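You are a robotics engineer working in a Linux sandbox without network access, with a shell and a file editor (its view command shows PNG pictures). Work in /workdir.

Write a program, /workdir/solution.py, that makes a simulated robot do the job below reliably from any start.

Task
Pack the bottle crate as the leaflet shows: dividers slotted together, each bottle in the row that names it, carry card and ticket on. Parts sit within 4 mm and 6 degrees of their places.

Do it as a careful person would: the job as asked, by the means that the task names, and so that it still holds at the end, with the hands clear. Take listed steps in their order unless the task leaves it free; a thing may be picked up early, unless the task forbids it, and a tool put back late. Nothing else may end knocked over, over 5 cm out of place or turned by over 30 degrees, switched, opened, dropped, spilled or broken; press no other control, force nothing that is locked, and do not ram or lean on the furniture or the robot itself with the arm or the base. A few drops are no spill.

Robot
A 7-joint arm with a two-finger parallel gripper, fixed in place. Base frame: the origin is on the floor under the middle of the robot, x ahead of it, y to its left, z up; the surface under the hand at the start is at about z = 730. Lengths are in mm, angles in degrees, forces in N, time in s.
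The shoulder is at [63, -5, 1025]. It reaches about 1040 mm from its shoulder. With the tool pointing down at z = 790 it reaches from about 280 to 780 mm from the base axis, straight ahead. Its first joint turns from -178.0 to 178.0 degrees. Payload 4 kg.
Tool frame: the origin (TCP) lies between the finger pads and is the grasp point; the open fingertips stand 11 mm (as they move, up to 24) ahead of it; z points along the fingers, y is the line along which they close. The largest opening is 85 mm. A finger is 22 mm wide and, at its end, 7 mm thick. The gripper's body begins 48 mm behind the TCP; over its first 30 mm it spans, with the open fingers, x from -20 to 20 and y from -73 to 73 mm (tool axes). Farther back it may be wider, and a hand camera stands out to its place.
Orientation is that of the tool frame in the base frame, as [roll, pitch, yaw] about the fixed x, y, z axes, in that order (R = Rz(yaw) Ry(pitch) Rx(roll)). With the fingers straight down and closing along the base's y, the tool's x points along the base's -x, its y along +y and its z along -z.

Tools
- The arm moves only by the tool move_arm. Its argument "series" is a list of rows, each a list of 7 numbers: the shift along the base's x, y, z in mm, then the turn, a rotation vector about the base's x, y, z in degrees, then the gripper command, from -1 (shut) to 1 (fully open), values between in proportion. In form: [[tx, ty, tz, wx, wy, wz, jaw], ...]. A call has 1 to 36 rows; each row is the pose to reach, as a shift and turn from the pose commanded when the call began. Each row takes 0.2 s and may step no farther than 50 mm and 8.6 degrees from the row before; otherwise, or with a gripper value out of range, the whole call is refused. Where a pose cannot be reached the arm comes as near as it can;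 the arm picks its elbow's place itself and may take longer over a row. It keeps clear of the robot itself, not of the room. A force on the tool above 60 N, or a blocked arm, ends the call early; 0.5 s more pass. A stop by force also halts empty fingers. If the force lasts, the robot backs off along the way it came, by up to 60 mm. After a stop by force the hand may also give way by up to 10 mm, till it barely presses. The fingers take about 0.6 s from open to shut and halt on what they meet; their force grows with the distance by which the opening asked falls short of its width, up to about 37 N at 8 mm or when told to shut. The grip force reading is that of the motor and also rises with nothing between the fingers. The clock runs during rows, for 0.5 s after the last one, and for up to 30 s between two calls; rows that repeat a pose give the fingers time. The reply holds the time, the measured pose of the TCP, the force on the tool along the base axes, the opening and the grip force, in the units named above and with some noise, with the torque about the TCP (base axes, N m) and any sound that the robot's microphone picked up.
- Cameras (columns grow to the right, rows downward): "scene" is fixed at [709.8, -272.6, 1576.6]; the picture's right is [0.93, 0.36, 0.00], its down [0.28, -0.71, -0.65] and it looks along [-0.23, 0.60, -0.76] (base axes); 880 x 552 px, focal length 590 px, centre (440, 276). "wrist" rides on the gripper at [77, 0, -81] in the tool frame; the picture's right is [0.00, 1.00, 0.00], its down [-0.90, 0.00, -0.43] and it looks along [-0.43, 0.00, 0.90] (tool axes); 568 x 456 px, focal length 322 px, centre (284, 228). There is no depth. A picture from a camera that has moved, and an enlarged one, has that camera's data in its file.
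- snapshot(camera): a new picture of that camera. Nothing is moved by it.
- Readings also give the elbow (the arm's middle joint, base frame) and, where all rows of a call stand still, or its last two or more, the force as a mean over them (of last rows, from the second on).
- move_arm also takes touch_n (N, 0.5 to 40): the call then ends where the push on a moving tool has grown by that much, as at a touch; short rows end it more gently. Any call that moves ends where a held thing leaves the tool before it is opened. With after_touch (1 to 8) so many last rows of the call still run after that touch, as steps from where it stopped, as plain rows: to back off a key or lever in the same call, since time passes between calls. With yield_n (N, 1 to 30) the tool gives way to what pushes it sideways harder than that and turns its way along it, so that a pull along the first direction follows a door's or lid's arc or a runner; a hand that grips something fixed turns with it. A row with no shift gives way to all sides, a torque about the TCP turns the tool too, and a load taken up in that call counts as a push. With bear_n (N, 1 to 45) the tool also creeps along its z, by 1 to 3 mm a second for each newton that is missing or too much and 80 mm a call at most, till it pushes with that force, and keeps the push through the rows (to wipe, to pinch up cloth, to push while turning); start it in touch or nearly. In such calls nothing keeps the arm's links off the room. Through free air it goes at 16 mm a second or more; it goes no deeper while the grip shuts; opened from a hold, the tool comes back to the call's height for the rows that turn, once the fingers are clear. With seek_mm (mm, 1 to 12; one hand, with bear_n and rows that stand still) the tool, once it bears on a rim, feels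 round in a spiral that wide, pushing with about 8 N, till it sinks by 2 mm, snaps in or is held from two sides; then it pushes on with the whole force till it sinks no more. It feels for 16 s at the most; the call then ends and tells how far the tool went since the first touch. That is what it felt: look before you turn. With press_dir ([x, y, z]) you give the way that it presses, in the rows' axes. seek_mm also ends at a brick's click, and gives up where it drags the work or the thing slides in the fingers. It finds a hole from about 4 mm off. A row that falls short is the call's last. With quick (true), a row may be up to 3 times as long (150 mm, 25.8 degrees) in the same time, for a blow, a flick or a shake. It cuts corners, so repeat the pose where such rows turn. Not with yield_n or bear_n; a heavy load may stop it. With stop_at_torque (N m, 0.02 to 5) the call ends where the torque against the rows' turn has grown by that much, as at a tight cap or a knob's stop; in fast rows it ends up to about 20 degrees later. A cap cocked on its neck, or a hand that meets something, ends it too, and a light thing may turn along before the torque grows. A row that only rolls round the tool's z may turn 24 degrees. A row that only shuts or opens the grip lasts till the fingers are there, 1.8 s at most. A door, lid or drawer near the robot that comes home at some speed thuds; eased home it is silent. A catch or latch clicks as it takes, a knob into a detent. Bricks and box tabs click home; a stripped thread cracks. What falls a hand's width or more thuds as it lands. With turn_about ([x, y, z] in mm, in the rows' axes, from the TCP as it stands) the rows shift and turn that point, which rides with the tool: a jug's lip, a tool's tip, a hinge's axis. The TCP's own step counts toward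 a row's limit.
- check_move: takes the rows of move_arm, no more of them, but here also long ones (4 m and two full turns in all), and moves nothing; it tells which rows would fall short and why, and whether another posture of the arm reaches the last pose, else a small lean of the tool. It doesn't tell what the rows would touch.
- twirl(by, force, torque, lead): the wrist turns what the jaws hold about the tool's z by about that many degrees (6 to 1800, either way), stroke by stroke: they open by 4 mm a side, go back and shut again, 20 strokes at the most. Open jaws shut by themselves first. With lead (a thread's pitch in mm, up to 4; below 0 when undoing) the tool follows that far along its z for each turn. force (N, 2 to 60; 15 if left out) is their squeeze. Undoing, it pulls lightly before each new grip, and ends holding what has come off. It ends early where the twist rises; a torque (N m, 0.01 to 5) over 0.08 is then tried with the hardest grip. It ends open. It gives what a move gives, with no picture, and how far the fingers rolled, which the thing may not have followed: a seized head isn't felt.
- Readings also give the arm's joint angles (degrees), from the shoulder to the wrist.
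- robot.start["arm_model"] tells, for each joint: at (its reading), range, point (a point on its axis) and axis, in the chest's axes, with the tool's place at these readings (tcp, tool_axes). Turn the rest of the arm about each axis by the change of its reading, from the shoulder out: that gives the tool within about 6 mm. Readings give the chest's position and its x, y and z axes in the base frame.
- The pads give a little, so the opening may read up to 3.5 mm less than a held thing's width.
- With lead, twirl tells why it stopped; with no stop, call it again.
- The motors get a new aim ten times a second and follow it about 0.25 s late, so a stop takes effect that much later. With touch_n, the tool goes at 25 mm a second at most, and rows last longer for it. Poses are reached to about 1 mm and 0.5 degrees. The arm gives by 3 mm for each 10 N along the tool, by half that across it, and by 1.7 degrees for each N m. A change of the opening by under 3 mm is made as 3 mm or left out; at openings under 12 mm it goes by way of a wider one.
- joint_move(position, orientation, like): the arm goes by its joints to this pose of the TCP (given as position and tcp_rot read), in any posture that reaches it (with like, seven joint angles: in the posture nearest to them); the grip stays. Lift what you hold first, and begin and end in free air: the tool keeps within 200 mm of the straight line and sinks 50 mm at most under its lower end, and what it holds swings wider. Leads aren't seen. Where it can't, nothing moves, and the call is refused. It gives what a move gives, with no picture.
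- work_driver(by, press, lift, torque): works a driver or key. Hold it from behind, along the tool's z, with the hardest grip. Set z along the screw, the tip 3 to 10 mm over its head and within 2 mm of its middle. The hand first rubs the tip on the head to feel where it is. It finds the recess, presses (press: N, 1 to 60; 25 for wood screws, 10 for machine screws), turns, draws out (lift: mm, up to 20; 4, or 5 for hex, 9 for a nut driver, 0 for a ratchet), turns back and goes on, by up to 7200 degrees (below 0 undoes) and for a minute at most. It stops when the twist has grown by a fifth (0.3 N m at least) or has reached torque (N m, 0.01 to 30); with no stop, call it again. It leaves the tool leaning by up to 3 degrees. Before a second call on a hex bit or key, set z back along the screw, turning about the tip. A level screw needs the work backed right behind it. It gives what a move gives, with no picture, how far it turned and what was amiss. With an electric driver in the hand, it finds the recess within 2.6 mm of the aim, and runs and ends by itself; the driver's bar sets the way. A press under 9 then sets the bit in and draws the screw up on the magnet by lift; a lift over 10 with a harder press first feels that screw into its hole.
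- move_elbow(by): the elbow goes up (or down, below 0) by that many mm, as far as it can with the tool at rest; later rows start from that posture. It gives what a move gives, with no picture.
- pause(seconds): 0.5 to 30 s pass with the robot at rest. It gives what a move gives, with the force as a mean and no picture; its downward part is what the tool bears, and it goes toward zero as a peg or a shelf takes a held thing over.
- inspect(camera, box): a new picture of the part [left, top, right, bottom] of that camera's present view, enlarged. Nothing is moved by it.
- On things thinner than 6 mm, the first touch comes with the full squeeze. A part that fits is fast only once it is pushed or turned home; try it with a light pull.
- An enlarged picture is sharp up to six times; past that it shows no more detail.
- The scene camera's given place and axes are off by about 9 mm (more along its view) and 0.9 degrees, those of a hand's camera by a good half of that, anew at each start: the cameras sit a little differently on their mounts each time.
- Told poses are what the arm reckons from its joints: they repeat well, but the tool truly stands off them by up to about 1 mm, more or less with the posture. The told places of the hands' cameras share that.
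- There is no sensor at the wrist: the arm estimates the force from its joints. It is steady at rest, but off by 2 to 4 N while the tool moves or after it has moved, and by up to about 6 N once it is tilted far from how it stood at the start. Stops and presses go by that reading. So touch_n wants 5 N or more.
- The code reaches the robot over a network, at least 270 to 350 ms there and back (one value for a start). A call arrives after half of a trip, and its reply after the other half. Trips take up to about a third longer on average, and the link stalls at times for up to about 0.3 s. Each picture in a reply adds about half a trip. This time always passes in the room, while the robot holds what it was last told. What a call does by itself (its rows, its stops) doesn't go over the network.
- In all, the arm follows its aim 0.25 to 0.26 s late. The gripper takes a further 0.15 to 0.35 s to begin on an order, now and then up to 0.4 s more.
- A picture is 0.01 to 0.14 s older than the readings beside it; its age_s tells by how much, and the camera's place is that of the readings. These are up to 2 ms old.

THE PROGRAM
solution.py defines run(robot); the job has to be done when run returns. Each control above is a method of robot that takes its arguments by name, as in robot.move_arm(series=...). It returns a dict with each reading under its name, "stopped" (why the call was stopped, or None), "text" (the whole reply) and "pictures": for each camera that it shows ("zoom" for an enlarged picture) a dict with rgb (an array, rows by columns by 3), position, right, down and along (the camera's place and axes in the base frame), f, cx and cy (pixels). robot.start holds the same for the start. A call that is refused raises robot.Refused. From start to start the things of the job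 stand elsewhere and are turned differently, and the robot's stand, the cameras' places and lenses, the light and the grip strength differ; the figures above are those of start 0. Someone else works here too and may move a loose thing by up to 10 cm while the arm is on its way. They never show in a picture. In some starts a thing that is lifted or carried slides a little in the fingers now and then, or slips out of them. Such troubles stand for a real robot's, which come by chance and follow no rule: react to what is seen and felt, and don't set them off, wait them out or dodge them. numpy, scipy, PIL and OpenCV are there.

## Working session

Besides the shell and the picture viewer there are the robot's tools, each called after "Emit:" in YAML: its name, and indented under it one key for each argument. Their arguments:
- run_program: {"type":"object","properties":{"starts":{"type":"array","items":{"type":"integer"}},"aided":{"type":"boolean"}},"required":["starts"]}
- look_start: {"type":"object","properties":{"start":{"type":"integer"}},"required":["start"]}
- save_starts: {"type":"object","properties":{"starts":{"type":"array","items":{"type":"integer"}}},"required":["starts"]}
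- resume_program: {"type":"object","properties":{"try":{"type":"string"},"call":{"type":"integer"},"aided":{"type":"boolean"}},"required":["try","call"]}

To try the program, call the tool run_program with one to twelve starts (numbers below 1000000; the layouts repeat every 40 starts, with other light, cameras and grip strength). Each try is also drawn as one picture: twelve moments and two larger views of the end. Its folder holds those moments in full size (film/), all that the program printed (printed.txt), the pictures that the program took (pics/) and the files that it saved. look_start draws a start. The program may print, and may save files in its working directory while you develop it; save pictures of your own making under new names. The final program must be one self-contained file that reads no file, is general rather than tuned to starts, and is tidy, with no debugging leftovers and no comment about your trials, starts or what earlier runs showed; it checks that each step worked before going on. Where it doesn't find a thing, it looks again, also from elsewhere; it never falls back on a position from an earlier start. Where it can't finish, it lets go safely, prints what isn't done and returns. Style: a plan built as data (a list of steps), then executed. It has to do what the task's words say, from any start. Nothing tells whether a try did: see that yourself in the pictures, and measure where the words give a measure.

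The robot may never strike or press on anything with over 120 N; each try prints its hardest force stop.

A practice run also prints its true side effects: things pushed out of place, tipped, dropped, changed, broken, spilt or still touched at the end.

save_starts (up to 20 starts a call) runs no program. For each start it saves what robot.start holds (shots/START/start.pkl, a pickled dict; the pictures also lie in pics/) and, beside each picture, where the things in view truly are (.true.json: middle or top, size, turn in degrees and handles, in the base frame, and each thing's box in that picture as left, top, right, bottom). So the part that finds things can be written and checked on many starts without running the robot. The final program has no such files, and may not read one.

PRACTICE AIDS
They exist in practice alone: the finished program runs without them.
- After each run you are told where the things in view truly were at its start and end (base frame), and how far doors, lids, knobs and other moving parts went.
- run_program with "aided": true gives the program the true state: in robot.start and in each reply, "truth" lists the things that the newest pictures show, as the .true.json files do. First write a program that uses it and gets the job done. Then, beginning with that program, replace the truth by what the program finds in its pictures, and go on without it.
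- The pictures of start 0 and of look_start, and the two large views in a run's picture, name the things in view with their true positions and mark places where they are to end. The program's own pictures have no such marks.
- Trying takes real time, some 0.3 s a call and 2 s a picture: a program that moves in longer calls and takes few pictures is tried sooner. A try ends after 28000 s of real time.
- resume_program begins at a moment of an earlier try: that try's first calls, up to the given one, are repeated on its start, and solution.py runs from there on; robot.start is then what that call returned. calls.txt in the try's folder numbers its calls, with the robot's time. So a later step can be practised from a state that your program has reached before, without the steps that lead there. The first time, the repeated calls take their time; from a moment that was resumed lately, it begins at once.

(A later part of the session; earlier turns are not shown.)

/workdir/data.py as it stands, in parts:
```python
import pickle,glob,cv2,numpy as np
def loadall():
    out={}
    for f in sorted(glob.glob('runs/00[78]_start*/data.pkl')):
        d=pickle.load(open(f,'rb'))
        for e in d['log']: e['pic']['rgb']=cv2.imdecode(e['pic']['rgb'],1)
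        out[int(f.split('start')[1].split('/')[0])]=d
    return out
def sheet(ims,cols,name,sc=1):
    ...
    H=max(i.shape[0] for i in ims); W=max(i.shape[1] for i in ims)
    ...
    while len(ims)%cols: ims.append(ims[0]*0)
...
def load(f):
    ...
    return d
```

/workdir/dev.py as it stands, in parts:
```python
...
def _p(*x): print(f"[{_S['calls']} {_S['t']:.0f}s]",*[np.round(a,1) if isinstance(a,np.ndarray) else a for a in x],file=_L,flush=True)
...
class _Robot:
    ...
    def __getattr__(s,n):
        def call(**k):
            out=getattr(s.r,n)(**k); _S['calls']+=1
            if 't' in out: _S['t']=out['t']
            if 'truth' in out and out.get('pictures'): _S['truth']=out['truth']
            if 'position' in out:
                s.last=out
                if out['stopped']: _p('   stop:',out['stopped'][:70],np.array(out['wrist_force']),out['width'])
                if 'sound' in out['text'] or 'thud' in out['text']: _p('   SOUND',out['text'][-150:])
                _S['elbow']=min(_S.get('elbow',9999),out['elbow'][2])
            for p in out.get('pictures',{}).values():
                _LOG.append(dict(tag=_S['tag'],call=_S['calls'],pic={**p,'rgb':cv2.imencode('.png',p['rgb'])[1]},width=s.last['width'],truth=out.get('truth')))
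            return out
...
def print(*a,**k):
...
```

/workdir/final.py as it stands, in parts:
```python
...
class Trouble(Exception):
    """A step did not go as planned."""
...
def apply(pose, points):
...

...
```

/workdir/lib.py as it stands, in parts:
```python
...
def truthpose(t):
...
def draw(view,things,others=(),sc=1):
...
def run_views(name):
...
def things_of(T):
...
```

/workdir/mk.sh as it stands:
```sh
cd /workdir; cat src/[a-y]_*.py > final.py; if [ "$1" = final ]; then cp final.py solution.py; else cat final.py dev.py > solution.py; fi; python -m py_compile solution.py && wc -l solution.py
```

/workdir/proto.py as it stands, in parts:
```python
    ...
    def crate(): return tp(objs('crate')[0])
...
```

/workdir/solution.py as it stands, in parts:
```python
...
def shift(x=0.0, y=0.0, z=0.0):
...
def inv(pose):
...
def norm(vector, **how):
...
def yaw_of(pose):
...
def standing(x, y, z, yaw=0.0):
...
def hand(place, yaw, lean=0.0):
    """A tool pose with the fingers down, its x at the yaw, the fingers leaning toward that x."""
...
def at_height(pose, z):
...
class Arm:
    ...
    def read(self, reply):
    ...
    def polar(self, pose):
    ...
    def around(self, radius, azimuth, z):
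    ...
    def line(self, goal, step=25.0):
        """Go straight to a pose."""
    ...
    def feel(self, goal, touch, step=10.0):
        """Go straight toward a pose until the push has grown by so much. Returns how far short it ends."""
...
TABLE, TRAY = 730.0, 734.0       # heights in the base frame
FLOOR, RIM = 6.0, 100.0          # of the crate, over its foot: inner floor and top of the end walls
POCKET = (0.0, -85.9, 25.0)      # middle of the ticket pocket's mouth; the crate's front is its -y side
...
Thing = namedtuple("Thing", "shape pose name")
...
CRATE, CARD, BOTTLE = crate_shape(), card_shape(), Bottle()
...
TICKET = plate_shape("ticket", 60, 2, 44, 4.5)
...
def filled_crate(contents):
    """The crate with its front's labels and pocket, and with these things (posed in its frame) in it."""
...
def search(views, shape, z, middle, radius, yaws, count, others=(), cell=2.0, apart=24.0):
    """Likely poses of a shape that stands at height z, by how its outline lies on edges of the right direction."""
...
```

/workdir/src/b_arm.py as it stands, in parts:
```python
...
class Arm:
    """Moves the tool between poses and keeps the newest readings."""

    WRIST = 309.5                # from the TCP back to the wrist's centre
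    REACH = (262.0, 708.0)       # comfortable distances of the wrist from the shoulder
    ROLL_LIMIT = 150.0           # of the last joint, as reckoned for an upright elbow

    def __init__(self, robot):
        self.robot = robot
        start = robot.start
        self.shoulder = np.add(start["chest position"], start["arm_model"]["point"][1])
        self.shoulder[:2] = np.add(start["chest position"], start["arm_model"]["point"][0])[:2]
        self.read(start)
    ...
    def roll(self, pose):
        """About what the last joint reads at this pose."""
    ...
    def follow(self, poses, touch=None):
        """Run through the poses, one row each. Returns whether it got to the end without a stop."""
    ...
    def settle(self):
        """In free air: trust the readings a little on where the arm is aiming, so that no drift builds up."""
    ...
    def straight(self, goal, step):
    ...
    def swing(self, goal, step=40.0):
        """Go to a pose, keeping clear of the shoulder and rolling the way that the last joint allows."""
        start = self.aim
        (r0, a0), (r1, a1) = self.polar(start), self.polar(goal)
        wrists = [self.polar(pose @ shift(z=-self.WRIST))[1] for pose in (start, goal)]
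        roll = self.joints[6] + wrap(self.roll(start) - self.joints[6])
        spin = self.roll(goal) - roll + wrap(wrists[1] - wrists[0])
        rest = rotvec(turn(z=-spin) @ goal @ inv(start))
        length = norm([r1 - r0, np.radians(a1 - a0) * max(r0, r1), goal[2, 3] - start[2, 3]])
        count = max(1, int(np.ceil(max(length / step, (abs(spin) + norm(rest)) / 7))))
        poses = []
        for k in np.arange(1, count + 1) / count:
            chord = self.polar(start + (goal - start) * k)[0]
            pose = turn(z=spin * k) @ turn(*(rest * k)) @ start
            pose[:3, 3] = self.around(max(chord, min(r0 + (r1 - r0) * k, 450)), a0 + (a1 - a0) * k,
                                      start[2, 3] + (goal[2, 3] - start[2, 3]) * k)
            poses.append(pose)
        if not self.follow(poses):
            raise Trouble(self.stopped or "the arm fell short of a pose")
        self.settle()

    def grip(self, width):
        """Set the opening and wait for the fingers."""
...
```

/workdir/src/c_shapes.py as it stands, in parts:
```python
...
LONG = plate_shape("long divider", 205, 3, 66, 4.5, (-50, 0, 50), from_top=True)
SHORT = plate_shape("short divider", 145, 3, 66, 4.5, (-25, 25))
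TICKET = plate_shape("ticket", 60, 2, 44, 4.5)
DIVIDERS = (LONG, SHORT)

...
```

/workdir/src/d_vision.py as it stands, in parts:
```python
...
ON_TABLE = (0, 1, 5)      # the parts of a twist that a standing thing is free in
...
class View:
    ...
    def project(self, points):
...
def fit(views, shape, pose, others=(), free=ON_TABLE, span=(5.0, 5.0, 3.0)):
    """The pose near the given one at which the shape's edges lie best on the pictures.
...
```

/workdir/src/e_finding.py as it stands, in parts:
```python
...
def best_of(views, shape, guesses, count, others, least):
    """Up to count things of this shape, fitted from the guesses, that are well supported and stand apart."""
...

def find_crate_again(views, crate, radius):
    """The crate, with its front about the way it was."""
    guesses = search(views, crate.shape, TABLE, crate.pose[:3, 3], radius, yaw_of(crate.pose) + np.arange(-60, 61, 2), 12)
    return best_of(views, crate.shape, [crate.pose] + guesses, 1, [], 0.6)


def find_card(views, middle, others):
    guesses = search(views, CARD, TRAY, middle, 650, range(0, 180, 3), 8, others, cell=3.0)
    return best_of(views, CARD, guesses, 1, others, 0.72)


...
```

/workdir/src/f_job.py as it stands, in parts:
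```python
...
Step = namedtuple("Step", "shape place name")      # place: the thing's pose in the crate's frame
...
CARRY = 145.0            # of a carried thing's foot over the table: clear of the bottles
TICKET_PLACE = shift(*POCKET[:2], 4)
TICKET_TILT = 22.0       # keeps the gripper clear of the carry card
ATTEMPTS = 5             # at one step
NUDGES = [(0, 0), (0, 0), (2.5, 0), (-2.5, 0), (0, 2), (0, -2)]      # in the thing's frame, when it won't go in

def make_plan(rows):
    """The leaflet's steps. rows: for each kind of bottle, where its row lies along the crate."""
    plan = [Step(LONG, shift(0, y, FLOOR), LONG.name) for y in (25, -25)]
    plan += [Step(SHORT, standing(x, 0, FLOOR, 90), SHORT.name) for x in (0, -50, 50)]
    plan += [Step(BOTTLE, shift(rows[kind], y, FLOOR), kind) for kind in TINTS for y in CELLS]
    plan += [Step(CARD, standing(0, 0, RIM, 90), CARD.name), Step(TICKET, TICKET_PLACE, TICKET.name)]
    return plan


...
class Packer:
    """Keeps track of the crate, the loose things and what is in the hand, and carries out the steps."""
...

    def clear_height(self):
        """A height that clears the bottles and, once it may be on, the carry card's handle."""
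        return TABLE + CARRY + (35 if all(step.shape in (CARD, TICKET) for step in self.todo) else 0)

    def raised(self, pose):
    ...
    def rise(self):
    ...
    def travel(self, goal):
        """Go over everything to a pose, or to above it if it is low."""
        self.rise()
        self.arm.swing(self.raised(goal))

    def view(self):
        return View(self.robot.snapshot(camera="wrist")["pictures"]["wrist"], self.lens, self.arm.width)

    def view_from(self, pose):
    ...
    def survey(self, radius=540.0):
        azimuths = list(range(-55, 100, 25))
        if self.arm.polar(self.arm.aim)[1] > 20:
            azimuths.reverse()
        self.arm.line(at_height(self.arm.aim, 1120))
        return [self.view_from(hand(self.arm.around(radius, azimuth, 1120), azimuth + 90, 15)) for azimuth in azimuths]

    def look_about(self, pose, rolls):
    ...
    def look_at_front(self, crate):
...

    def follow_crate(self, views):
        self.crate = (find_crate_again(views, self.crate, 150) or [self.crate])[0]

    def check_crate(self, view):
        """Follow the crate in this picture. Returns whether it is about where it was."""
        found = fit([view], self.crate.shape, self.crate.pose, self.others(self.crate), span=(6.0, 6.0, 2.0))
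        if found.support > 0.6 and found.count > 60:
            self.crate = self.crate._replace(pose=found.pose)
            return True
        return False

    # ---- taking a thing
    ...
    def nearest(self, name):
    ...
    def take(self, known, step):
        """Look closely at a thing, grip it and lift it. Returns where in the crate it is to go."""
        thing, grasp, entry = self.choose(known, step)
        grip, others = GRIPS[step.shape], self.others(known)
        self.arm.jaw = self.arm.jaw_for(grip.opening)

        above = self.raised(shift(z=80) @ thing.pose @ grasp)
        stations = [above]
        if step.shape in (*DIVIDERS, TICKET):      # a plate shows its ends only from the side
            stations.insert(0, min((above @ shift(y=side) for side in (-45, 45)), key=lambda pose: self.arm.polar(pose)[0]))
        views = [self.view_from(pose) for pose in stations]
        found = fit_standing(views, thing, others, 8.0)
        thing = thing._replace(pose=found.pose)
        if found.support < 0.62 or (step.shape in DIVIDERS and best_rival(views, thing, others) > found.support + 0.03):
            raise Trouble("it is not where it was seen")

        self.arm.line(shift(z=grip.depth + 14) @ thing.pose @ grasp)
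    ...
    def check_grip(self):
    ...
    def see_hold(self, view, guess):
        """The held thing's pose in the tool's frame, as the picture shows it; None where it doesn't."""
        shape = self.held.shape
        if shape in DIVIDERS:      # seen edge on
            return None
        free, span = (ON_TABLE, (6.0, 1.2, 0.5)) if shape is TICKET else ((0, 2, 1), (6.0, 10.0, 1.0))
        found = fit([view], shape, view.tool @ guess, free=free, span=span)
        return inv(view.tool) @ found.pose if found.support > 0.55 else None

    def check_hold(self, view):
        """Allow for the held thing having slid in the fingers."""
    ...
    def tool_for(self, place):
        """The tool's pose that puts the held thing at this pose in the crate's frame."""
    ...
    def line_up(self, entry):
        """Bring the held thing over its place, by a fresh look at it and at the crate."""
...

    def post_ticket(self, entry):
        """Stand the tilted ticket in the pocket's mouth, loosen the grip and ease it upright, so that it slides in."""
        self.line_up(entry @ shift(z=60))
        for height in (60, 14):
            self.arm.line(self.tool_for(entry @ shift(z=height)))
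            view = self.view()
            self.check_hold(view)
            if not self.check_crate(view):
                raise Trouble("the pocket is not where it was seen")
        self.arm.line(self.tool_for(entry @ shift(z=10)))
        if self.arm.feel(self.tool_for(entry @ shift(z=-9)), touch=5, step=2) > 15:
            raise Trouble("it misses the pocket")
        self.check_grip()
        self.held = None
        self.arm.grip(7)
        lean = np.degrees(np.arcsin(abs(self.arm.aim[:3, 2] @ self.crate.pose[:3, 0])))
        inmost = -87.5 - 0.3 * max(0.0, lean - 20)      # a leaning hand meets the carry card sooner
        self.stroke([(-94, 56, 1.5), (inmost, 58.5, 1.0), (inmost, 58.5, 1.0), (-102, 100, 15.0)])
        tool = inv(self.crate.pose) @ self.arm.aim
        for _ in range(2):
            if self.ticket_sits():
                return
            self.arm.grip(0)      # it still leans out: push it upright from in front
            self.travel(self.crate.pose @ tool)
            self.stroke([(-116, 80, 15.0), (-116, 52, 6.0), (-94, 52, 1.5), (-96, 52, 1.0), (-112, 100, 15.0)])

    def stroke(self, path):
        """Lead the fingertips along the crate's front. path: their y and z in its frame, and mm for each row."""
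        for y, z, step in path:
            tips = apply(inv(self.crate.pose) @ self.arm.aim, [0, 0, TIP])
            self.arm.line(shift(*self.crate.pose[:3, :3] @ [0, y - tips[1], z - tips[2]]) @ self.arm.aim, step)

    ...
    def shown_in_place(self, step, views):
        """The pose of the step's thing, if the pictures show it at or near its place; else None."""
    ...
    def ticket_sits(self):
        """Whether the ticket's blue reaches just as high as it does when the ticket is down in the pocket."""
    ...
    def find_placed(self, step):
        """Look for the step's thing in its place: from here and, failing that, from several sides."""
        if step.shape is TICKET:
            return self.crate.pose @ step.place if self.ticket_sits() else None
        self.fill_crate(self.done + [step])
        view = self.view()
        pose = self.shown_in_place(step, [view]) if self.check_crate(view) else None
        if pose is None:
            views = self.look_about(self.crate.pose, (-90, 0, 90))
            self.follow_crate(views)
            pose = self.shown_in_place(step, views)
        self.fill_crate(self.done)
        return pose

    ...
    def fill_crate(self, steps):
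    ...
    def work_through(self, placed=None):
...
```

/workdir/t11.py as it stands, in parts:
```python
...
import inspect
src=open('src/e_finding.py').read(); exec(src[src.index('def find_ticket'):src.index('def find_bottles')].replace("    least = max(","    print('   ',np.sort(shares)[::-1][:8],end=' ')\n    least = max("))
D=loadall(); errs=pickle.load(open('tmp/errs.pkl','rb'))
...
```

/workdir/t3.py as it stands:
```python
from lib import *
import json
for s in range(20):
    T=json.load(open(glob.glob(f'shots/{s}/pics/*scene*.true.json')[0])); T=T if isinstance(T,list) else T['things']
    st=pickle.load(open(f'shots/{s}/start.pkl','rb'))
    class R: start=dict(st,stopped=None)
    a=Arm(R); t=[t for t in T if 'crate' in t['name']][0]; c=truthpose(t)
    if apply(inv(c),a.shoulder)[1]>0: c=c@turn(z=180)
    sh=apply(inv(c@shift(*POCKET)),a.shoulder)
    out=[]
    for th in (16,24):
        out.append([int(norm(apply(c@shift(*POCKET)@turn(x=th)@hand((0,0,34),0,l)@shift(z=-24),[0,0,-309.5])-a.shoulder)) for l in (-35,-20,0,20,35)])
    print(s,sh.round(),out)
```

```bash
cd /workdir && for s in 7 14 6 8 9 10; do awk '/ticket lean/{c++} c>=1' runs/014_start$s/log.txt | grep -E "ticket lean|check_crate|feel short|blue" | sed -n '1p;5,9p' | cut -c1-130 | sed 's/check_crate crate//' ; done; python - <<'E'
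from lib import *
ims=[]
for r in ('014_start14','014_start9'):
    d=run_views(r); cr=d['crate']
    L=[e for e in d['log'] if 'post_ticket' in e['tag'] or e['tag']=='start/read_labels']
    for e in (L[0],L[-2],L[-1]):
        v=e['view']; c=v.project(apply(cr,[0,-86,35])).astype(int); c=np.clip(c,60,v.size-60)
        ims.append(v.rgb[c[1]-55:c[1]+55,c[0]-55:c[0]+55])
sheet(ims,3,'tmp/a.png',3.2)
E
```

```text
[371 781s] ticket lean 5 strain 0 joints [ 34.  21.  11. 103.  -5.  56. -20.]
[389 809s]     sup 0.87 e 1.00 n 71 d [ 0.8 -0.9  0. ] [ 0.   0.  -0.7] truth[-1.9 -0.7  0. ] yaw 0.7 tilt 0
[391 813s]    feel short 7.7 [ 0.2  0.2 -0.5] 1.9
[399 826s]     sup 0.81 e 0.84 n 151 d [-1.   0.5  0. ] [0.  0.  0.5] truth[-0.9 -1.2  0. ] yaw 0.3 tilt 0
[399 826s]    blue 0.92
[399 826s]    blue 0.0
[352 720s] ticket lean 35 strain 2 joints [-12.  21. -27. 106.  11.  56. -10.]
[370 748s]     sup 0.93 e 1.00 n 73 d [-0.7 -0.5  0. ] [0.  0.  0.2] truth[ 0.1 -1.2  0. ] yaw -0.0 tilt 0
[372 752s]    feel short 10.5 [0.7 1.3 2.6] 1.9
[380 767s]     sup 0.90 e 0.88 n 152 d [-0.4 -0.1  0. ] [ 0.   0.  -0.1] truth[ 0.5 -1.1  0. ] yaw 0.1 tilt 0
[380 767s]    blue 0.83
[380 767s]    blue 0.58
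[351 729s] ticket lean 0 strain 0 joints [ 11.  44. -53.  81.  35.  73. -17.]
[369 758s]     sup 0.80 e 1.00 n 71 d [ 1.1 -0.5  0. ] [ 0.   0.  -0.6] truth[-1.   0.2  0. ] yaw 1.0 tilt 0
[371 763s]    feel short 5.7 [1.5 0.4 0.2] 2.1
[380 781s]     sup 0.82 e 0.81 n 147 d [-1.2 -0.1  0. ] [0.  0.  0.3] truth[0.2 0.3 0. ] yaw 0.6 tilt 0
[380 781s]    blue 0.84
[380 781s]    blue 0.0
[340 705s] ticket lean 0 strain 0 joints [ 28.  36. -38.  75.  12.  76.  86.]
[358 732s]     sup 0.93 e 1.00 n 74 d [-0.8  0.3  0. ] [0.  0.  0.5] truth[ 0.9 -0.5  0. ] yaw -0.3 tilt 0
[360 736s]    feel short 4.6 [0.9 0.4 1. ] 2.0
[368 750s]     sup 0.86 e 0.86 n 149 d [0.5 0.2 0. ] [ 0.   0.  -0.4] truth[ 0.4 -0.7  0. ] yaw 0.2 tilt 0
[368 750s]    blue 0.86
[368 750s]    blue 0.0
[378 763s] ticket lean 0 strain 0 joints [  4.  53. -83.  77.  44.  88.  60.]
[396 790s]     sup 0.94 e 1.00 n 70 d [ 0.9 -1.6  0. ] [ 0.   0.  -0.8] truth[-0.7 -0.   0. ] yaw 0.2 tilt 0
[398 794s]    feel short 4.1 [ 0.3  0.2 -0.7] 2.0
[407 814s]     sup 0.87 e 0.84 n 148 d [ 0.3 -0.2  0. ] [0.  0.  0.1] truth[-1.1  0.1  0. ] yaw 0.1 tilt 0
[407 814s]    blue 0.83
[407 814s]    blue 0.0
[336 699s] ticket lean 0 strain 0 joints [ 35.  46. -43.  57.  20.  84.  82.]
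[354 725s]     sup 0.96 e 1.00 n 80 d [-0.2 -0.1  0. ] [0.  0.  0.2] truth[ 0.6 -0.3  0. ] yaw -0.3 tilt 0
[356 730s]    feel short 6.6 [ 0.5 -2.1 -1. ] 2.0
[364 742s]     sup 0.85 e 0.89 n 146 d [ 0.7 -0.1  0. ] [ 0.   0.  -0.3] truth[-0.  -0.2  0. ] yaw 0.0 tilt 0
[364 742s]    blue 0.95
[364 742s]    blue 0.0
```

View /workdir/tmp/a.png

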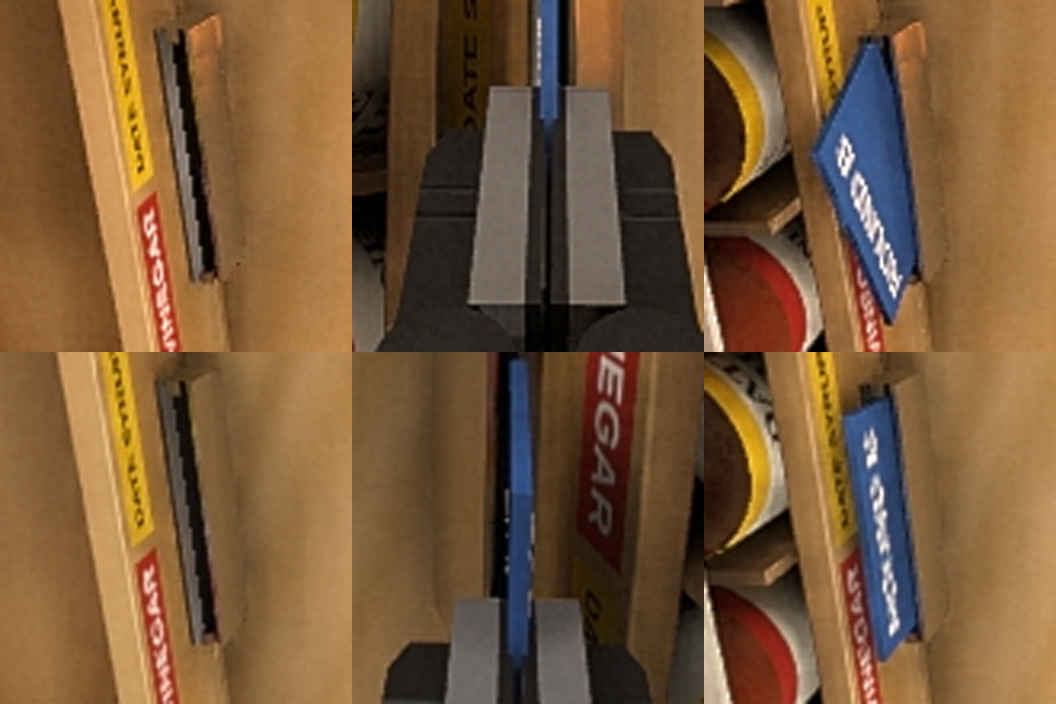

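```bash
cd /workdir && python - <<'E'
p='src/f_job.py'; s=open(p).read()
def rep(a,b,n=1):
    global s
    assert s.count(a)>=1,a
    s=s.replace(a,b)
rep('''        azimuths = list(range(-55, 100, 25))
        if self.arm.polar(self.arm.aim)[1] > 20:
            azimuths.reverse()
        self.arm.line(at_height(self.arm.aim, 1120))
        return [self.view_from(hand(self.arm.around(radius, azimuth, 1120), azimuth + 90, 15)) for azimuth in azimuths]
''','''        """Pictures of the whole table from high up."""
        def station(azimuth):
            return hand(self.arm.around(radius, azimuth, 1120), azimuth + 90, 15)

        here = self.arm.polar(self.arm.aim)[1]
        self.travel(station(here))
        return [self.view_from(station(azimuth)) for azimuth in sorted(range(-55, 100, 25), reverse=bool(here > 20))]
''')
rep('''    def clear_height(self):
        """A height that clears the bottles and, once it may be on, the carry card's handle."""
        return TABLE + CARRY + (35 if all(step.shape in (CARD, TICKET) for step in self.todo) else 0)
''','''    def card_may_be_on(self):
        return all(step.shape in (CARD, TICKET) for step in self.todo)

    def clear_height(self):
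        """A height that clears the bottles and the carry card's handle."""
        return TABLE + CARRY + (35 if self.card_may_be_on() else 0)
''')
rep('''    def follow_crate(self, views):
        self.crate = (find_crate_again(views, self.crate, 150) or [self.crate])[0]
''','''    def follow_crate(self, views):
        """Find the crate anew. The carry card hides most of it from above, but shows about where it is."""
        card = find_again(views, Thing(CARD, self.crate.pose @ CARD_PLACE, "")) if self.card_may_be_on() else None
        if card is not None:
            self.crate = self.crate._replace(pose=card @ inv(CARD_PLACE))
            self.check_crate(self.look_at_front(self.crate.pose))
            return
        pose = find_again(views, self.crate)
        if pose is not None:
            self.crate = self.crate._replace(pose=pose)
''')
rep('''        pose = self.shown_in_place(step, [view]) if self.check_crate(view) else None
''','''        pose = self.shown_in_place(step, [view]) if step.shape is CARD or self.check_crate(view) else None
''')
rep("Step(CARD, standing(0, 0, RIM, 90), CARD.name)","Step(CARD, CARD_PLACE, CARD.name)")
rep("TICKET_PLACE = shift(*POCKET[:2], 4)\n","CARD_PLACE, TICKET_PLACE = standing(0, 0, RIM, 90), shift(*POCKET[:2], 4)\n")
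open(p,'w').write(s)
p='src/e_finding.py'; s=open(p).read()
a=s.index("def find_crate_again"); b=s.index("def find_card")
s=s[:a]+'''def find_again(views, thing):
    """The pose of the crate or the carry card, which may have been moved a little; None if it isn't seen."""
    yaws = yaw_of(thing.pose) + np.arange(-60, 61, 2)
    guesses = search(views, thing.shape, thing.pose[2, 3], thing.pose[:3, 3], 150, yaws, 12)
    found = best_of(views, thing.shape, [thing.pose] + guesses, 1, [], 0.75 if thing.shape is CARD else 0.6)
    return found[0].pose if found else None


'''+s[b:]
open(p,'w').write(s)
p='dev.py'; s=open(p).read()
rep("                if 'sound' in","                if 'short' in out['text'] or 'reach' in out['text']: _p('   TEXT',out['text'][-420:].replace(chr(10),' '))\n                if 'sound' in")
open(p,'w').write(s)
E
cat > res.py <<'E'
"""usage: res.py RUN NDONE bodyfile : build a solution.py that resumes with the state of that run"""
import sys,pickle,subprocess,numpy as np
from lib import *
run,nd,body=sys.argv[1],int(sys.argv[2]),open(sys.argv[3]).read()
d=pickle.load(open(f'runs/{run}/data.pkl','rb'))
subprocess.run(['sh','mk.sh'])
T=d['truth']; tk=[(t['name'].replace('round ',''),truthpose(t).tolist()) for t in T if 'ticket' in t['name'] or 'card' in t['name']]
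open('solution.py','a').write(f'''
import json
def _resume(robot):
    robot.start={{**{d['start']!r},**robot.start}}
    r=robot.pause(seconds=0.5); robot.start={{**robot.start,**r,'pictures':robot.snapshot(camera='wrist')['pictures']}}
    s=Packer(robot); s.lens.mount=np.array({d['mount'].tolist()}); s.lens.error=np.array({d['error'].tolist()})
    s.done,s.todo=s.todo[:{nd}],s.todo[{nd}:]; s.crate=Thing(filled_crate(s.done),np.array({d['crate'].tolist()}),'crate')
    s.loose=[Thing(TICKET if 'tick' in n else CARD,np.array(p),n) for n,p in {tk} if n in [x.name for x in s.todo]]
    return s
{body}
''')
E
cat > b1.py <<'E'
def _run(robot):
    s=_resume(robot); a=s.arm; step=s.todo[0]
    entry=s.take(s.nearest('ticket'),step)
    s.line_up(entry@shift(z=60))
    for h in (60,14):
        a.line(s.tool_for(entry@shift(z=h))); v=s.view(); s.check_hold(v); s.check_crate(v)
    def probe(x,y):
        e=shift(x,y)@entry
        a.line(s.tool_for(e@shift(z=7)))
        return round(9-a.feel(s.tool_for(e@shift(z=-9)),touch=5,step=2),1)
    ys=[0,-.7,-1.4,-2.1,-2.8,-3.5,.7,1.4]; D=[probe(0,y) for y in ys]; print('y',[(y,float(k)) for y,k in zip(ys,D)],a.joints)
    y=ys[int(np.argmax(D))]; print('x',[(x,float(probe(x,y))) for x in (0,1,2,3,4.5,-1,-2,-3,-4.5,0)])
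    a.line(s.tool_for(entry@shift(z=14))); v=s.view(); s.check_hold(v); s.check_crate(v)
    for dy,dz in ((-5,0),(-10,0),(-15,0),(-20,0),(-30,0)):
        m=s.crate.pose[:3,:3]@[0,dy,dz]; print(dy,round(norm(apply(shift(*m)@a.aim,[0,0,-309.5])-a.shoulder)),robot.check_move(series=[[*map(float,m),0,0,0,-1]])['text'][:200])
E
python res.py 014_start14 18 b1.py; grep -n "ticket lean" runs/014_start*/log.txt | cut -c1-70
```

```text
1301 solution.py
runs/014_start10/log.txt:182:[336 699s] ticket lean 0 strain 0 joints 
runs/014_start14/log.txt:192:[352 720s] ticket lean 35 strain 2 joints
runs/014_start6/log.txt:191:[351 729s] ticket lean 0 strain 0 joints [
runs/014_start7/log.txt:205:[371 781s] ticket lean 5 strain 0 joints [
runs/014_start8/log.txt:182:[340 705s] ticket lean 0 strain 0 joints [
runs/014_start9/log.txt:192:[378 763s] ticket lean 0 strain 0 joints [
```

Emit:
resume_program:
  try: "014_start14"
  call: 352
  aided: true

```text
start 14: the program ran to its end; ended at 810 s after 63 calls; force stops 0; side effects: bc ticket is still touched; picture: runs/015_start14/film.png
truly, at the start (base frame, mm): bottle crate middle [441.0, 57.0, 780.0], turned -80.0 degrees; short divider middle [286.0, 401.0, 767.0], turned -92.0 degrees; short divider middle [320.0, 400.0, 767.0], turned -92.0 degrees; short divider middle [354.0, 399.0, 767.0], turned -92.0 degrees; long divider middle [386.0, 352.0, 767.0], turned -92.0 degrees; long divider middle [420.0, 351.0, 767.0], turned -92.0 degrees; carry card middle [526.0, 347.0, 765.0], turned -92.0 degrees; round ticket middle [314.0, 260.0, 756.0], turned -92.0 degrees; small olive oil bottle middle [485.0, -265.0, 792.0], turned 169.0 degrees; small olive oil bottle middle [325.0, -350.0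, 792.0], turned -16.0 degrees; small olive oil bottle middle [565.0, -180.0, 792.0], turned -117.0 degrees; small vinegar bottle middle [405.0, -265.0, 792.0], turned 58.0 degrees; small vinegar bottle middle [325.0, -180.0, 792.0], turned -90.0 degrees; small vinegar bottle middle [565.0, -350.0, 792.0], turned -43.0 degrees; small date syrup bottle middle [405.0, -350.0, 792.0], turned 95.0 degrees; small date syrup bottle middle [485.0, -350.0, 792.0], turned -154.0 degrees
truly, at the end (base frame, mm): bottle crate middle [441.0, 57.0, 780.0], turned -80.0 degrees; short divider middle [446.0, 58.0, 769.0], turned -170.0 degrees; short divider middle [438.0, 108.0, 769.0], turned -169.0 degrees; short divider middle [455.0, 9.0, 769.0], turned -170.0 degrees; carry card middle [446.0, 58.0, 861.0], turned -80.0 degrees; round ticket middle [351.0, 35.0, 789.0], turned -80.0 degrees; small olive oil bottle middle [433.0, 132.0, 794.0], turned -91.0 degrees; small olive oil bottle middle [484.0, 140.0, 794.0], turned 84.0 degrees; small olive oil bottle middle [385.0, 122.0, 794.0], turned -17.0 degrees; small vinegar bottle middle [443.0, 82.0, 794.0], turned 158.0 degrees; small vinegar bottle middle [492.0, 90.0, 794.0], turned 10.0 degrees; small vinegar bottle middle [392.0, 73.0, 794.0], turned 57.0 degrees; small date syrup bottle middle [501.0, 42.0, 794.0], turned 135.0 degrees; small date syrup bottle middle [451.0, 34.0, 794.0], turned -114.0 degrees; small date syrup bottle middle [402.0, 26.0, 794.0], turned -55.0 degrees; small rose water bottle middle [459.0, -15.0, 794.0], turned 46.0 degrees
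y [(0, -1.0), (-0.7, -0.7), (-1.4, -0.5), (-2.1, -0.2), (-2.8, -1.0), (-3.5, -0.8), (0.7, -0.5), (1.4, -0.7)] [  88.6   50.5   53.2  142.9   13.6    8.  -146.6]
x [(0, -0.5), (1, -0.5), (2, -0.6), (3, -0.6), (4.5, -0.4), (-1, -0.5), (-2, -0.5), (-3, -0.2), (-4.5, 3.2), (0, -0.3)]
-5 253 every row is in reach
-10 249 every row is in reach
-15 246 every row is in reach
-20 242 would fall short: row 1 (row 1: joint 4 at its end (1 is at the shoulder); short by 10.0 mm and 0.0 degrees; another posture of the arm reaches the last pose)
-30 236 would fall short: row 1 (row 1: joint 4 at its end (1 is at the shoulder); short by 20.0 mm and 0.0 degrees; another posture of the arm reaches the last pose)
```

```bash
cd /workdir && head -16 runs/015_start14/log.txt | cut -c1-150; tail -3 runs/015_start14/log.txt | cut -c1-150; for r in runs/01[34]*; do echo $r $(awk '/ticket lean/{c++} c>=1' $r/log.txt | grep -E "take ticket|see_hold ticket" | head -6| sed 's/.*n \([0-9]*\) d \[ *\([-0-9.]*\) .*truth\[ *\([-0-9.]*\) .*/n\1:d\2,t\3/'); done; python - <<'E'
from lib import *
d=run_views('015_start14'); L=[e for e in d['log'] if 'take' in e['tag'] or 'line_up' in e['tag']]
T=things_of(L[0]['truth']); tk=[t for t in T if t.shape is TICKET][0]
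sheet([draw(e['view'],[(TICKET,tk.pose)] if i<4 else [])[100:400,130:440] for i,e in enumerate(L[:5])],5,'tmp/a.png',.85)
E
```

```text
[2 722s] ticket lean 35 strain 2 joints [-12.  21. -27. 106.  11.  56. -10.]
[6 729s]    take ticket sup 0.98 e 0.96 n 58 d [0.2 0.8 0. ] [ 0.   0.  -0.3] truth[-0.2 -0.8  0. ] yaw 0.3 tilt 0
[8 732s]    take ticket sup 0.94 e 1.00 n 54 d [-0.5  0.   0. ] [0. 0. 0.] truth[ 0.3 -0.8  0. ] yaw 0.3 tilt 0
[9 734s]    feel short -0.5 [1.3 2.2 2.4] 20.9
[11 736s]    see_hold ticket sup 0.62 e 0.50 n 24 d [4.7 0.5 0. ] [ 0.   0.  -0.1] truth[-5.4 -0.5 -0.3] yaw -0.2 tilt 0
[15 744s]    see_hold ticket sup 1.00 e 1.00 n 22 d [-5.7 -0.2 -0. ] [-0.   0.   0.2] truth[-0.5 -8.4  2.5] yaw 0.2 tilt 22
[15 744s]    check_crate crate sup 0.96 e 1.00 n 70 d [1.8 1.2 0. ] [ 0.   0.  -0.5] truth[-1.2 -2.3  0. ] yaw 0.6 tilt 0
[18 748s]    see_hold ticket sup 1.00 e 1.00 n 22 d [-0.  -0.1  0. ] [-0.  -0.   0.2] truth[-0.7 -8.4  3.5] yaw -0.3 tilt 22
[18 748s]    check_crate crate sup 0.97 e 1.00 n 69 d [-0.7 -0.3  0. ] [0.  0.  0.3] truth[-0.6 -2.   0. ] yaw 0.3 tilt 0
[20 750s]    see_hold ticket sup 1.00 e 1.00 n 22 d [-0. -0.  0.] [ 0. -0. -0.] truth[-0.4 -8.2  3. ] yaw 0.4 tilt 22
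[20 750s]    check_crate crate sup 0.97 e 0.97 n 73 d [-0.5 -0.9  0. ] [0.  0.  0.3] truth[-0.  -1.1  0. ] yaw -0.0 tilt 0
[22 753s]    stop: stopped in row 5: the force on the tool changed by as much as was aske [0.6 0.9 2.8] 1.9
[22 753s]    feel short 10.0 [0.6 0.9 2.8] 1.9
[24 757s]    stop: stopped in row 5: the force on the tool changed by as much as was aske [2.5 0.7 2.5] 1.9
[24 757s]    feel short 9.7 [2.5 0.7 2.5] 1.9
[26 760s]    stop: stopped in row 5: the force on the tool changed by as much as was aske [0.3 0.  2.4] 1.9
[62 808s] !! -20 242 would fall short: row 1 (row 1: joint 4 at its end (1 is at the shoulder); short by 10.0 mm and 0.0 degrees; another posture of t
[63 808s] !! -30 236 would fall short: row 1 (row 1: joint 4 at its end (1 is at the shoulder); short by 20.0 mm and 0.0 degrees; another posture of t
[63 808s] end cpu 1 lowest elbow 1285.1
runs/013_start1 n107:d1.8,t-0.1 n54:d-0.4,t0.3 n28:d-0.3,t0.6 n28:d-0.1,t0.5 n28:d0.3,t0. n28:d0.3,t-0.5
runs/013_start14 n58:d-0.1,t0.2 n54:d-0.1,t0.3 n24:d3.1,t-3.2 n23:d-3.6,t-0.1 n22:d0.1,t-0.5 n23:d0.,t-0.3
runs/013_start17 n83:d0.3,t0.1 n44:d-0.1,t0.2 n18:d-0.3,t-0.9 n16:d-1.7,t1.7 n18:d5.5,t-3.9 n18:d-3.8,t-0.8
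runs/013_start3 n108:d0.2,t-0.6 n54:d-0.1,t-0.5 n28:d-1.1,t-0.5 n28:d-0.,t-0.2 n28:d0.,t-0.8 n28:d0.,t-0.5
runs/013_start4 n61:d-0.7,t0.6 n37:d-0.6,t1.3 n15:d-0.1,t0.6 n14:d-0.1,t0.1 n15:d0.2,t-0.4 n15:d0.4,t-0.4
runs/013_start7
runs/014_start10 n109:d-0.1,t-0.5 n55:d0.4,t-0.8 n28:d0.5,t-0.6 n28:d0.1,t-1. n28:d0.3,t-1.5 n28:d0.3,t-1.
runs/014_start14 n60:d0.2,t-0.1 n52:d-0.5,t0.4 n24:d4.6,t-5. n22:d-5.3,t-0.5 n22:d0.,t-0.6 n22:d-0.,t-0.4
runs/014_start2
runs/014_start5
runs/014_start6 n112:d0.3,t-0.1 n57:d0.,t-0.1 n28:d0.3,t-0.2 n28:d0.4,t-0.5 n28:d0.5,t-0.4 n28:d0.3,t-0.5
runs/014_start7 n112:d-0.3,t1.5 n58:d0.6,t0.9 n28:d1.5,t0.8 n28:d0.4,t-0.5 n28:d0.2,t-0.2 n28:d0.1,t0.7
runs/014_start8 n110:d0.,t0.2 n55:d-0.2,t0.4 n28:d-0.4,t-0.5 n28:d-0.,t-0.7 n28:d-0.,t-0. n28:d-0.,t-0.4
runs/014_start9 n107:d-0.,t-0.1 n55:d0.2,t-0.3 n28:d0.4,t-0.3 n28:d0.3,t-0.6 n28:d0.2,t-0.3 n28:d0.2,t-0.4
```

View /workdir/tmp/a.png

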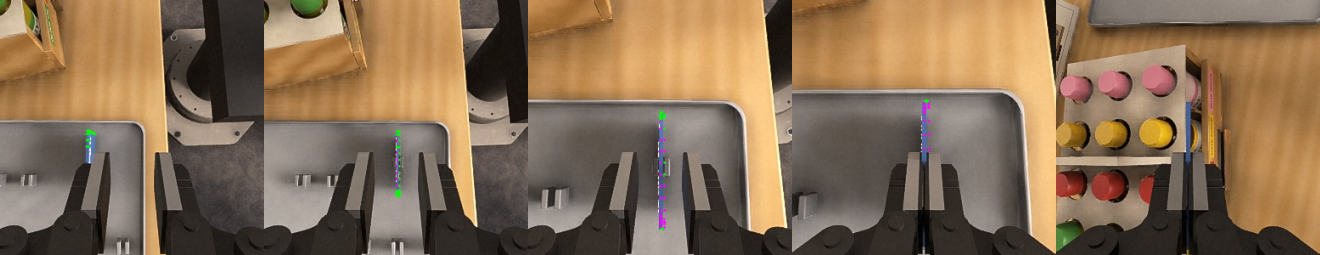

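```bash
cd /workdir && python - <<'E'
p='src/f_job.py'; s=open(p).read()
def rep(a,b,n=1):
    global s
    assert s.count(a)>=1,a
    s=s.replace(a,b)
rep('''        if shape in DIVIDERS:      # seen edge on
            return None
        free, span = (ON_TABLE, (6.0, 1.2, 0.5)) if shape is TICKET else ((0, 2, 1), (6.0, 10.0, 1.0))
        found = fit([view], shape, view.tool @ guess, free=free, span=span)
''','''        if shape in PLATES:      # seen edge on
            return None
        found = fit([view], shape, view.tool @ guess, free=(0, 2, 1), span=(6.0, 10.0, 1.0))
''')
rep("if step.shape in (*DIVIDERS, TICKET):  ","if step.shape in PLATES:  ")
a=s.index("    def post_ticket"); b=s.index("    def stroke(")
s=s[:a]+'''    def feel_for_slot(self, entry):
        """Try the ticket's foot at several places in the pocket's mouth, and leave it where it goes deepest."""
        def depth_at(nudge):
            there = shift(*nudge) @ entry
            self.arm.line(self.tool_for(there @ shift(z=10)))
            short = self.arm.feel(self.tool_for(there @ shift(z=-9)), touch=5, step=2)
            self.check_grip()
            return 9 - short

        depths = {}
        for nudge in SLOT_NUDGES:
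            depths[nudge] = depth_at(nudge)
            if depths[nudge] > 3.5:
                return
            self.arm.line(self.arm.aim @ shift(z=-6))
        if depth_at(max(depths, key=depths.get)) < -5:
            raise Trouble("it misses the pocket")

    def post_ticket(self, entry):
        """Stand the tilted ticket in the pocket's mouth, loosen the grip and ease it upright, so that it slides in."""
        self.line_up(entry @ shift(z=60))
        for height in (60, 14):
            self.arm.line(self.tool_for(entry @ shift(z=height)))
            if not self.check_crate(self.view()):
                raise Trouble("the pocket is not where it was seen")
        self.feel_for_slot(entry)
        self.held = None
        self.arm.grip(7)
        lean = np.degrees(np.arcsin(abs(self.arm.aim[:3, 2] @ self.crate.pose[:3, 0])))
        inmost = -87.5 - 0.2 * max(0.0, lean - 20)      # a leaning hand meets the carry card sooner
        self.stroke([(-94, 56, 1.5), (inmost, 58.5, 1.0), (inmost, 58.5, 1.0), (-102, 100, 15.0)])
        tool = inv(self.crate.pose) @ self.arm.aim
        if not self.ticket_sits():      # it still leans out: push it upright from in front
            self.arm.grip(0)
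            self.travel(self.crate.pose @ tool)
            self.stroke([(-107, 80, 15.0), (-107, 54, 6.0), (-94, 54, 1.5), (-96, 54, 1.0), (-104, 100, 15.0)])

'''+s[b:]
rep('''NUDGES = [''','''SLOT_NUDGES = [(0, -0.7), (0, -1.9), (0, 0.5), (2, -0.7), (-2, -0.7), (4, -0.7), (-4, -0.7)]      # in the crate's frame
NUDGES = [''')
rep('''        self.rise()
        self.arm.swing(self.raised(goal))
''','''        self.rise()
        if not self.arm.swing(self.raised(goal)):
            self.arm.refold()
            if not self.arm.swing(self.raised(goal)):
                raise Trouble("the arm fell short of a pose")
''')
open(p,'w').write(s)
p='src/c_shapes.py'; s=open(p).read()
rep("DIVIDERS = (LONG, SHORT)","DIVIDERS, PLATES = (LONG, SHORT), (LONG, SHORT, TICKET)")
open(p,'w').write(s)
p='src/b_arm.py'; s=open(p).read()
rep("REACH = (262.0, 708.0)","REACH = (257.0, 708.0)")
rep('''"""Go to a pose, keeping clear of the shoulder and rolling the way that the last joint allows."""''','''"""Go to a pose, round the shoulder and rolling as the last joint allows. Returns whether it got there."""''')
rep('''        if not self.follow(poses):
            raise Trouble(self.stopped or "the arm fell short of a pose")
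        self.settle()
''','''        arrived = self.follow(poses)
        if self.stopped:
            raise Trouble(self.stopped)
        self.settle()
        return arrived

    def refold(self):
        """High up and near the shoulder, bring the arm back into a posture with its elbow up."""
        azimuth = self.polar(self.aim)[1]
        place = self.around(420, azimuth, 1150)
        self.follow(self.straight(shift(*(place - self.aim[:3, 3])) @ self.aim, 30))
        angles = Rotation.from_matrix(hand(place, azimuth + 180)[:3, :3]).as_euler("xyz", degrees=True)
        try:
            self.read(self.robot.joint_move(position=place.tolist(), orientation=angles.tolist(),
                                            like=[float(azimuth), 15, 0, 70, 0, 95, 0]))
        except self.robot.Refused as refusal:
            raise Trouble("the arm is stuck in an awkward posture") from refusal
        self.aim = self.pose.copy()
''')
open(p,'w').write(s)
E
python - <<'E'
from lib import *
class A(Arm):
    def __init__(s): s.shoulder=np.array([63,-5,1025.])
a=A(); print([round(a.roll(hand(a.around(420,30,1150),30+k))) for k in (0,90,180,270)])
E
cat > b2.py <<'E'
def _run(robot):
    s=_resume(robot); a=s.arm
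    print(a.joints)
    s.survey(); print(a.joints)
    a.refold(); print(a.joints, a.pose[:3,3])
E
python res.py 014_start14 18 b2.py
```

```text
[0, 90, -180, -90]
1330 solution.py
```

```bash
cd /workdir && sed -i 's/hand(place, azimuth + 180)/hand(place, azimuth)/' src/b_arm.py && python res.py 014_start14 18 b2.py
```

```text
1330 solution.py
```

Emit:
resume_program:
  try: "014_start14"
  call: 384
  aided: true

```text
start 14: the program crashed; ended at 814 s after 21 calls; force stops 0; side effects: none; picture: runs/016_start14/film.png
truly, at the start (base frame, mm): bottle crate middle [441.0, 57.0, 780.0], turned -80.0 degrees; short divider middle [286.0, 401.0, 767.0], turned -92.0 degrees; short divider middle [320.0, 400.0, 767.0], turned -92.0 degrees; short divider middle [354.0, 399.0, 767.0], turned -92.0 degrees; long divider middle [386.0, 352.0, 767.0], turned -92.0 degrees; long divider middle [420.0, 351.0, 767.0], turned -92.0 degrees; carry card middle [526.0, 347.0, 765.0], turned -92.0 degrees; round ticket middle [314.0, 260.0, 756.0], turned -92.0 degrees; small olive oil bottle middle [485.0, -265.0, 792.0], turned 169.0 degrees; small olive oil bottle middle [325.0, -350.0, 792.0], turned -16.0 degrees; small olive oil bottle middle [565.0, -180.0, 792.0], turned -117.0 degrees; small vinegar bottle middle [405.0, -265.0, 792.0], turned 58.0 degrees; small vinegar bottle middle [325.0, -180.0, 792.0], turned -90.0 degrees; small vinegar bottle middle [565.0, -350.0, 792.0], turned -43.0 degrees; small date syrup bottle middle [405.0, -350.0, 792.0], turned 95.0 degrees; small date syrup bottle middle [485.0, -350.0, 792.0], turned -154.0 degrees
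truly, at the end (base frame, mm): bottle crate middle [441.0, 57.0, 780.0], turned -80.0 degrees; short divider middle [446.0, 58.0, 769.0], turned -170.0 degrees; short divider middle [438.0, 108.0, 769.0], turned -169.0 degrees; short divider middle [455.0, 9.0, 769.0], turned -170.0 degrees; carry card middle [448.0, 58.0, 861.0], turned -80.0 degrees; round ticket middle [362.0, 45.0, 765.0], turned -79.0 degrees; small olive oil bottle middle [433.0, 132.0, 794.0], turned -91.0 degrees; small olive oil bottle middle [484.0, 140.0, 794.0], turned 84.0 degrees; small olive oil bottle middle [385.0, 122.0, 794.0], turned -17.0 degrees; small vinegar bottle middle [443.0, 82.0, 794.0], turned 158.0 degrees; small vinegar bottle middle [492.0, 90.0, 794.0], turned 10.0 degrees; small vinegar bottle middle [392.0, 73.0, 794.0], turned 57.0 degrees; small date syrup bottle middle [451.0, 34.0, 794.0], turned -114.0 degrees; small date syrup bottle middle [402.0, 26.0, 794.0], turned -55.0 degrees; small rose water bottle middle [459.0, -15.0, 794.0], turned 46.0 degrees; small rose water bottle middle [508.0, -7.0, 794.0], turned -13.0 degrees
[104.9  64.3  82.5 145.1 -57.5  27.3 -67.8]
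[ 96.8  34.5  24.2  48.4 -28.3 103.2 103.6]
Traceback (most recent call last):
  File "solution.py", line 212, in refold
    self.read(self.robot.joint_move(position=place.tolist(), orientation=angles.tolist(),
              ~~~~~~~~~~~~~~~~~~~~~^^^^^^^^^^^^^^^^^^^^^^^^^^^^^^^^^^^^^^^^^^^^^^^^^^^^^^
  File "solution.py", line 1284, in call
    out=getattr(s.r,n)(**k); _S['calls']+=1
Refused: it found no way there; nothing moved

The above exception was the direct cause of the following exception:

Traceback (most recent call last):
  File "solution.py", line 1327, in run
    try: _run(_Robot(robot))
         ~~~~^^^^^^^^^^^^^^^
  File "solution.py", line 1344, in _run
    a.refold(); print(a.joints, a.pose[:3,3])
    ~~~~~~~~^^
  File "solution.py", line 215, in refold
    raise Trouble("the arm is stuck in an awkward posture") from refusal
<run_path>.Trouble: the arm is stuck in an awkward posture
```

```bash
cd /workdir && cat runs/016_start14/log.txt | cut -c1-520
```

```text
[2 778s] !! [104.9  64.3  82.5 145.1 -57.5  27.3 -67.8]
[19 810s] !! [ 96.8  34.5  24.2  48.4 -28.3 103.2 103.6]
[20 813s] end cpu 0 lowest elbow 1202.0
```

```bash
cd /workdir && cat > b2.py <<'E'
def _run(robot):
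    s=_resume(robot); a=s.arm
    s.rise(); print(a.joints)
    for az,like in ((None,1),(None,0),(40,1),(95,1),(95,0),(-50,1)):
        az=a.polar(a.aim)[1] if az is None else az
        place=a.around(420,az,1150)
        ok=a.swing(shift(*(place-a.aim[:3,3]))@a.aim); j=a.joints
        ang=Rotation.from_matrix(hand(place,az)[:3,:3]).as_euler('xyz',degrees=True)
        try:
            r=robot.joint_move(position=place.tolist(),orientation=ang.tolist(),**({'like':[float(az),15,0,70,0,95,0]} if like else {})); a.read(r); a.aim=a.pose.copy(); print(round(az),like,ok,j,'->',a.joints,r['t'])
        except robot.Refused as e: print(round(az),like,ok,j,e)
E
python res.py 014_start14 18 b2.py
```

```text
1330 solution.py
```

Emit:
resume_program:
  try: "014_start14"
  call: 384

```text
start 14: the program ran to its end; ended at 820 s after 16 calls; force stops 0; side effects: none; picture: runs/017_start14/film.png
truly, at the start (base frame, mm): bottle crate middle [441.0, 57.0, 780.0], turned -80.0 degrees; short divider middle [286.0, 401.0, 767.0], turned -92.0 degrees; short divider middle [320.0, 400.0, 767.0], turned -92.0 degrees; short divider middle [354.0, 399.0, 767.0], turned -92.0 degrees; long divider middle [386.0, 352.0, 767.0], turned -92.0 degrees; long divider middle [420.0, 351.0, 767.0], turned -92.0 degrees; carry card middle [526.0, 347.0, 765.0], turned -92.0 degrees; round ticket middle [314.0, 260.0, 756.0], turned -92.0 degrees; small olive oil bottle middle [485.0, -265.0, 792.0], turned 169.0 degrees; small olive oil bottle middle [325.0, -350.0, 792.0], turned -16.0 degrees; small olive oil bottle middle [565.0, -180.0, 792.0], turned -117.0 degrees; small vinegar bottle middle [405.0, -265.0, 792.0], turned 58.0 degrees; small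 vinegar bottle middle [325.0, -180.0, 792.0], turned -90.0 degrees; small vinegar bottle middle [565.0, -350.0, 792.0], turned -43.0 degrees; small date syrup bottle middle [405.0, -350.0, 792.0], turned 95.0 degrees; small date syrup bottle middle [485.0, -350.0, 792.0], turned -154.0 degrees
truly, at the end (base frame, mm): bottle crate middle [441.0, 57.0, 780.0], turned -80.0 degrees; short divider middle [446.0, 58.0, 769.0], turned -170.0 degrees; short divider middle [438.0, 108.0, 769.0], turned -169.0 degrees; short divider middle [455.0, 9.0, 769.0], turned -170.0 degrees; carry card middle [448.0, 58.0, 861.0], turned -80.0 degrees; round ticket middle [362.0, 45.0, 765.0], turned -79.0 degrees; small olive oil bottle middle [433.0, 132.0, 794.0], turned -91.0 degrees; small olive oil bottle middle [484.0, 140.0, 794.0], turned 84.0 degrees; small olive oil bottle middle [385.0, 122.0, 794.0], turned -17.0 degrees; small vinegar bottle middle [443.0, 82.0, 794.0], turned 158.0 degrees; small vinegar bottle middle [492.0, 90.0, 794.0], turned 10.0 degrees; small vinegar bottle middle [392.0, 73.0, 794.0], turned 57.0 degrees; small date syrup bottle middle [501.0, 42.0, 794.0], turned 135.0 degrees; small date syrup bottle middle [451.0, 34.0, 794.0], turned -114.0 degrees; small date syrup bottle middle [402.0, 26.0, 794.0], turned -55.0 degrees; small rose water bottle middle [459.0, -15.0, 794.0], turned 46.0 degrees
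[113.9  60.  108.7 139.  -32.9  43.4 -72.6]
10 1 True [ 93.7  46.4 113.7  93.4 -19.1  71.5 -72.5] -> [10.5 14.9  1.  70.1 -0.2 95.2  0.4] 788.7
10 0 True [10.4 14.4  1.  70.5 -0.3 94.9  0.5] -> [10.5 14.6  1.  70.5 -0.3 94.8  0.4] 790.9
40 1 True [ 34.4  14.9  -7.9  70.1   2.2  94.9 -31.9] -> [38.6 14.8 -1.7 70.2  0.5 95.  -0.5] 795.8
95 1 True [ 71.4  18.  -35.5  69.2  10.5  96.  -64.4] it found no way there; nothing moved
95 0 True [ 71.2  18.  -35.5  69.2  10.5  96.  -64.2] -> [ 62.6  21.1 -51.1  69.1  16.3  97.  -14.5] 805.0
-50 1 True [-73.8  17.9 -35.6  69.4  10.4  95.9 135.7] -> [-51.2  14.8  -1.8  70.2   0.6  95.1  -0.5] 820.1
```

```bash
cd /workdir && python - <<'E'
p='src/b_arm.py'; s=open(p).read()
s=s.replace('''        azimuth = self.polar(self.aim)[1]
        place = self.around(420, azimuth, 1150)
        self.follow(self.straight(shift(*(place - self.aim[:3, 3])) @ self.aim, 30))
''','''        azimuth = np.clip(self.polar(self.aim)[1], -30, 45)
        place = self.around(420, azimuth, 1150)
        self.swing(shift(*(place - self.aim[:3, 3])) @ self.aim)
''')
open(p,'w').write(s)
E
cat > b3.py <<'E'
def _run(robot):
    s=_resume(robot)
    s.work_through()
    s.todo=[s.done.pop(-2)]
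    p=s.find_placed(s.todo[0]); print('card',(inv(s.crate.pose@CARD_PLACE)@p)[:2,3])
    s.work_through(p)
    print('forced reseat'); s.todo=[s.done.pop(-1)]; s.fill_crate(s.done)
    p=s.find_placed(s.todo[0]); n=[0]
    def ask(step,pose): n[0]+=1; print('card',(inv(s.crate.pose@CARD_PLACE)@pose)[:2,3]); return n[0]==1
    s.askew=ask; s.work_through(p)
E
python res.py 014_start14 18 b3.py
```

```text
1330 solution.py
```

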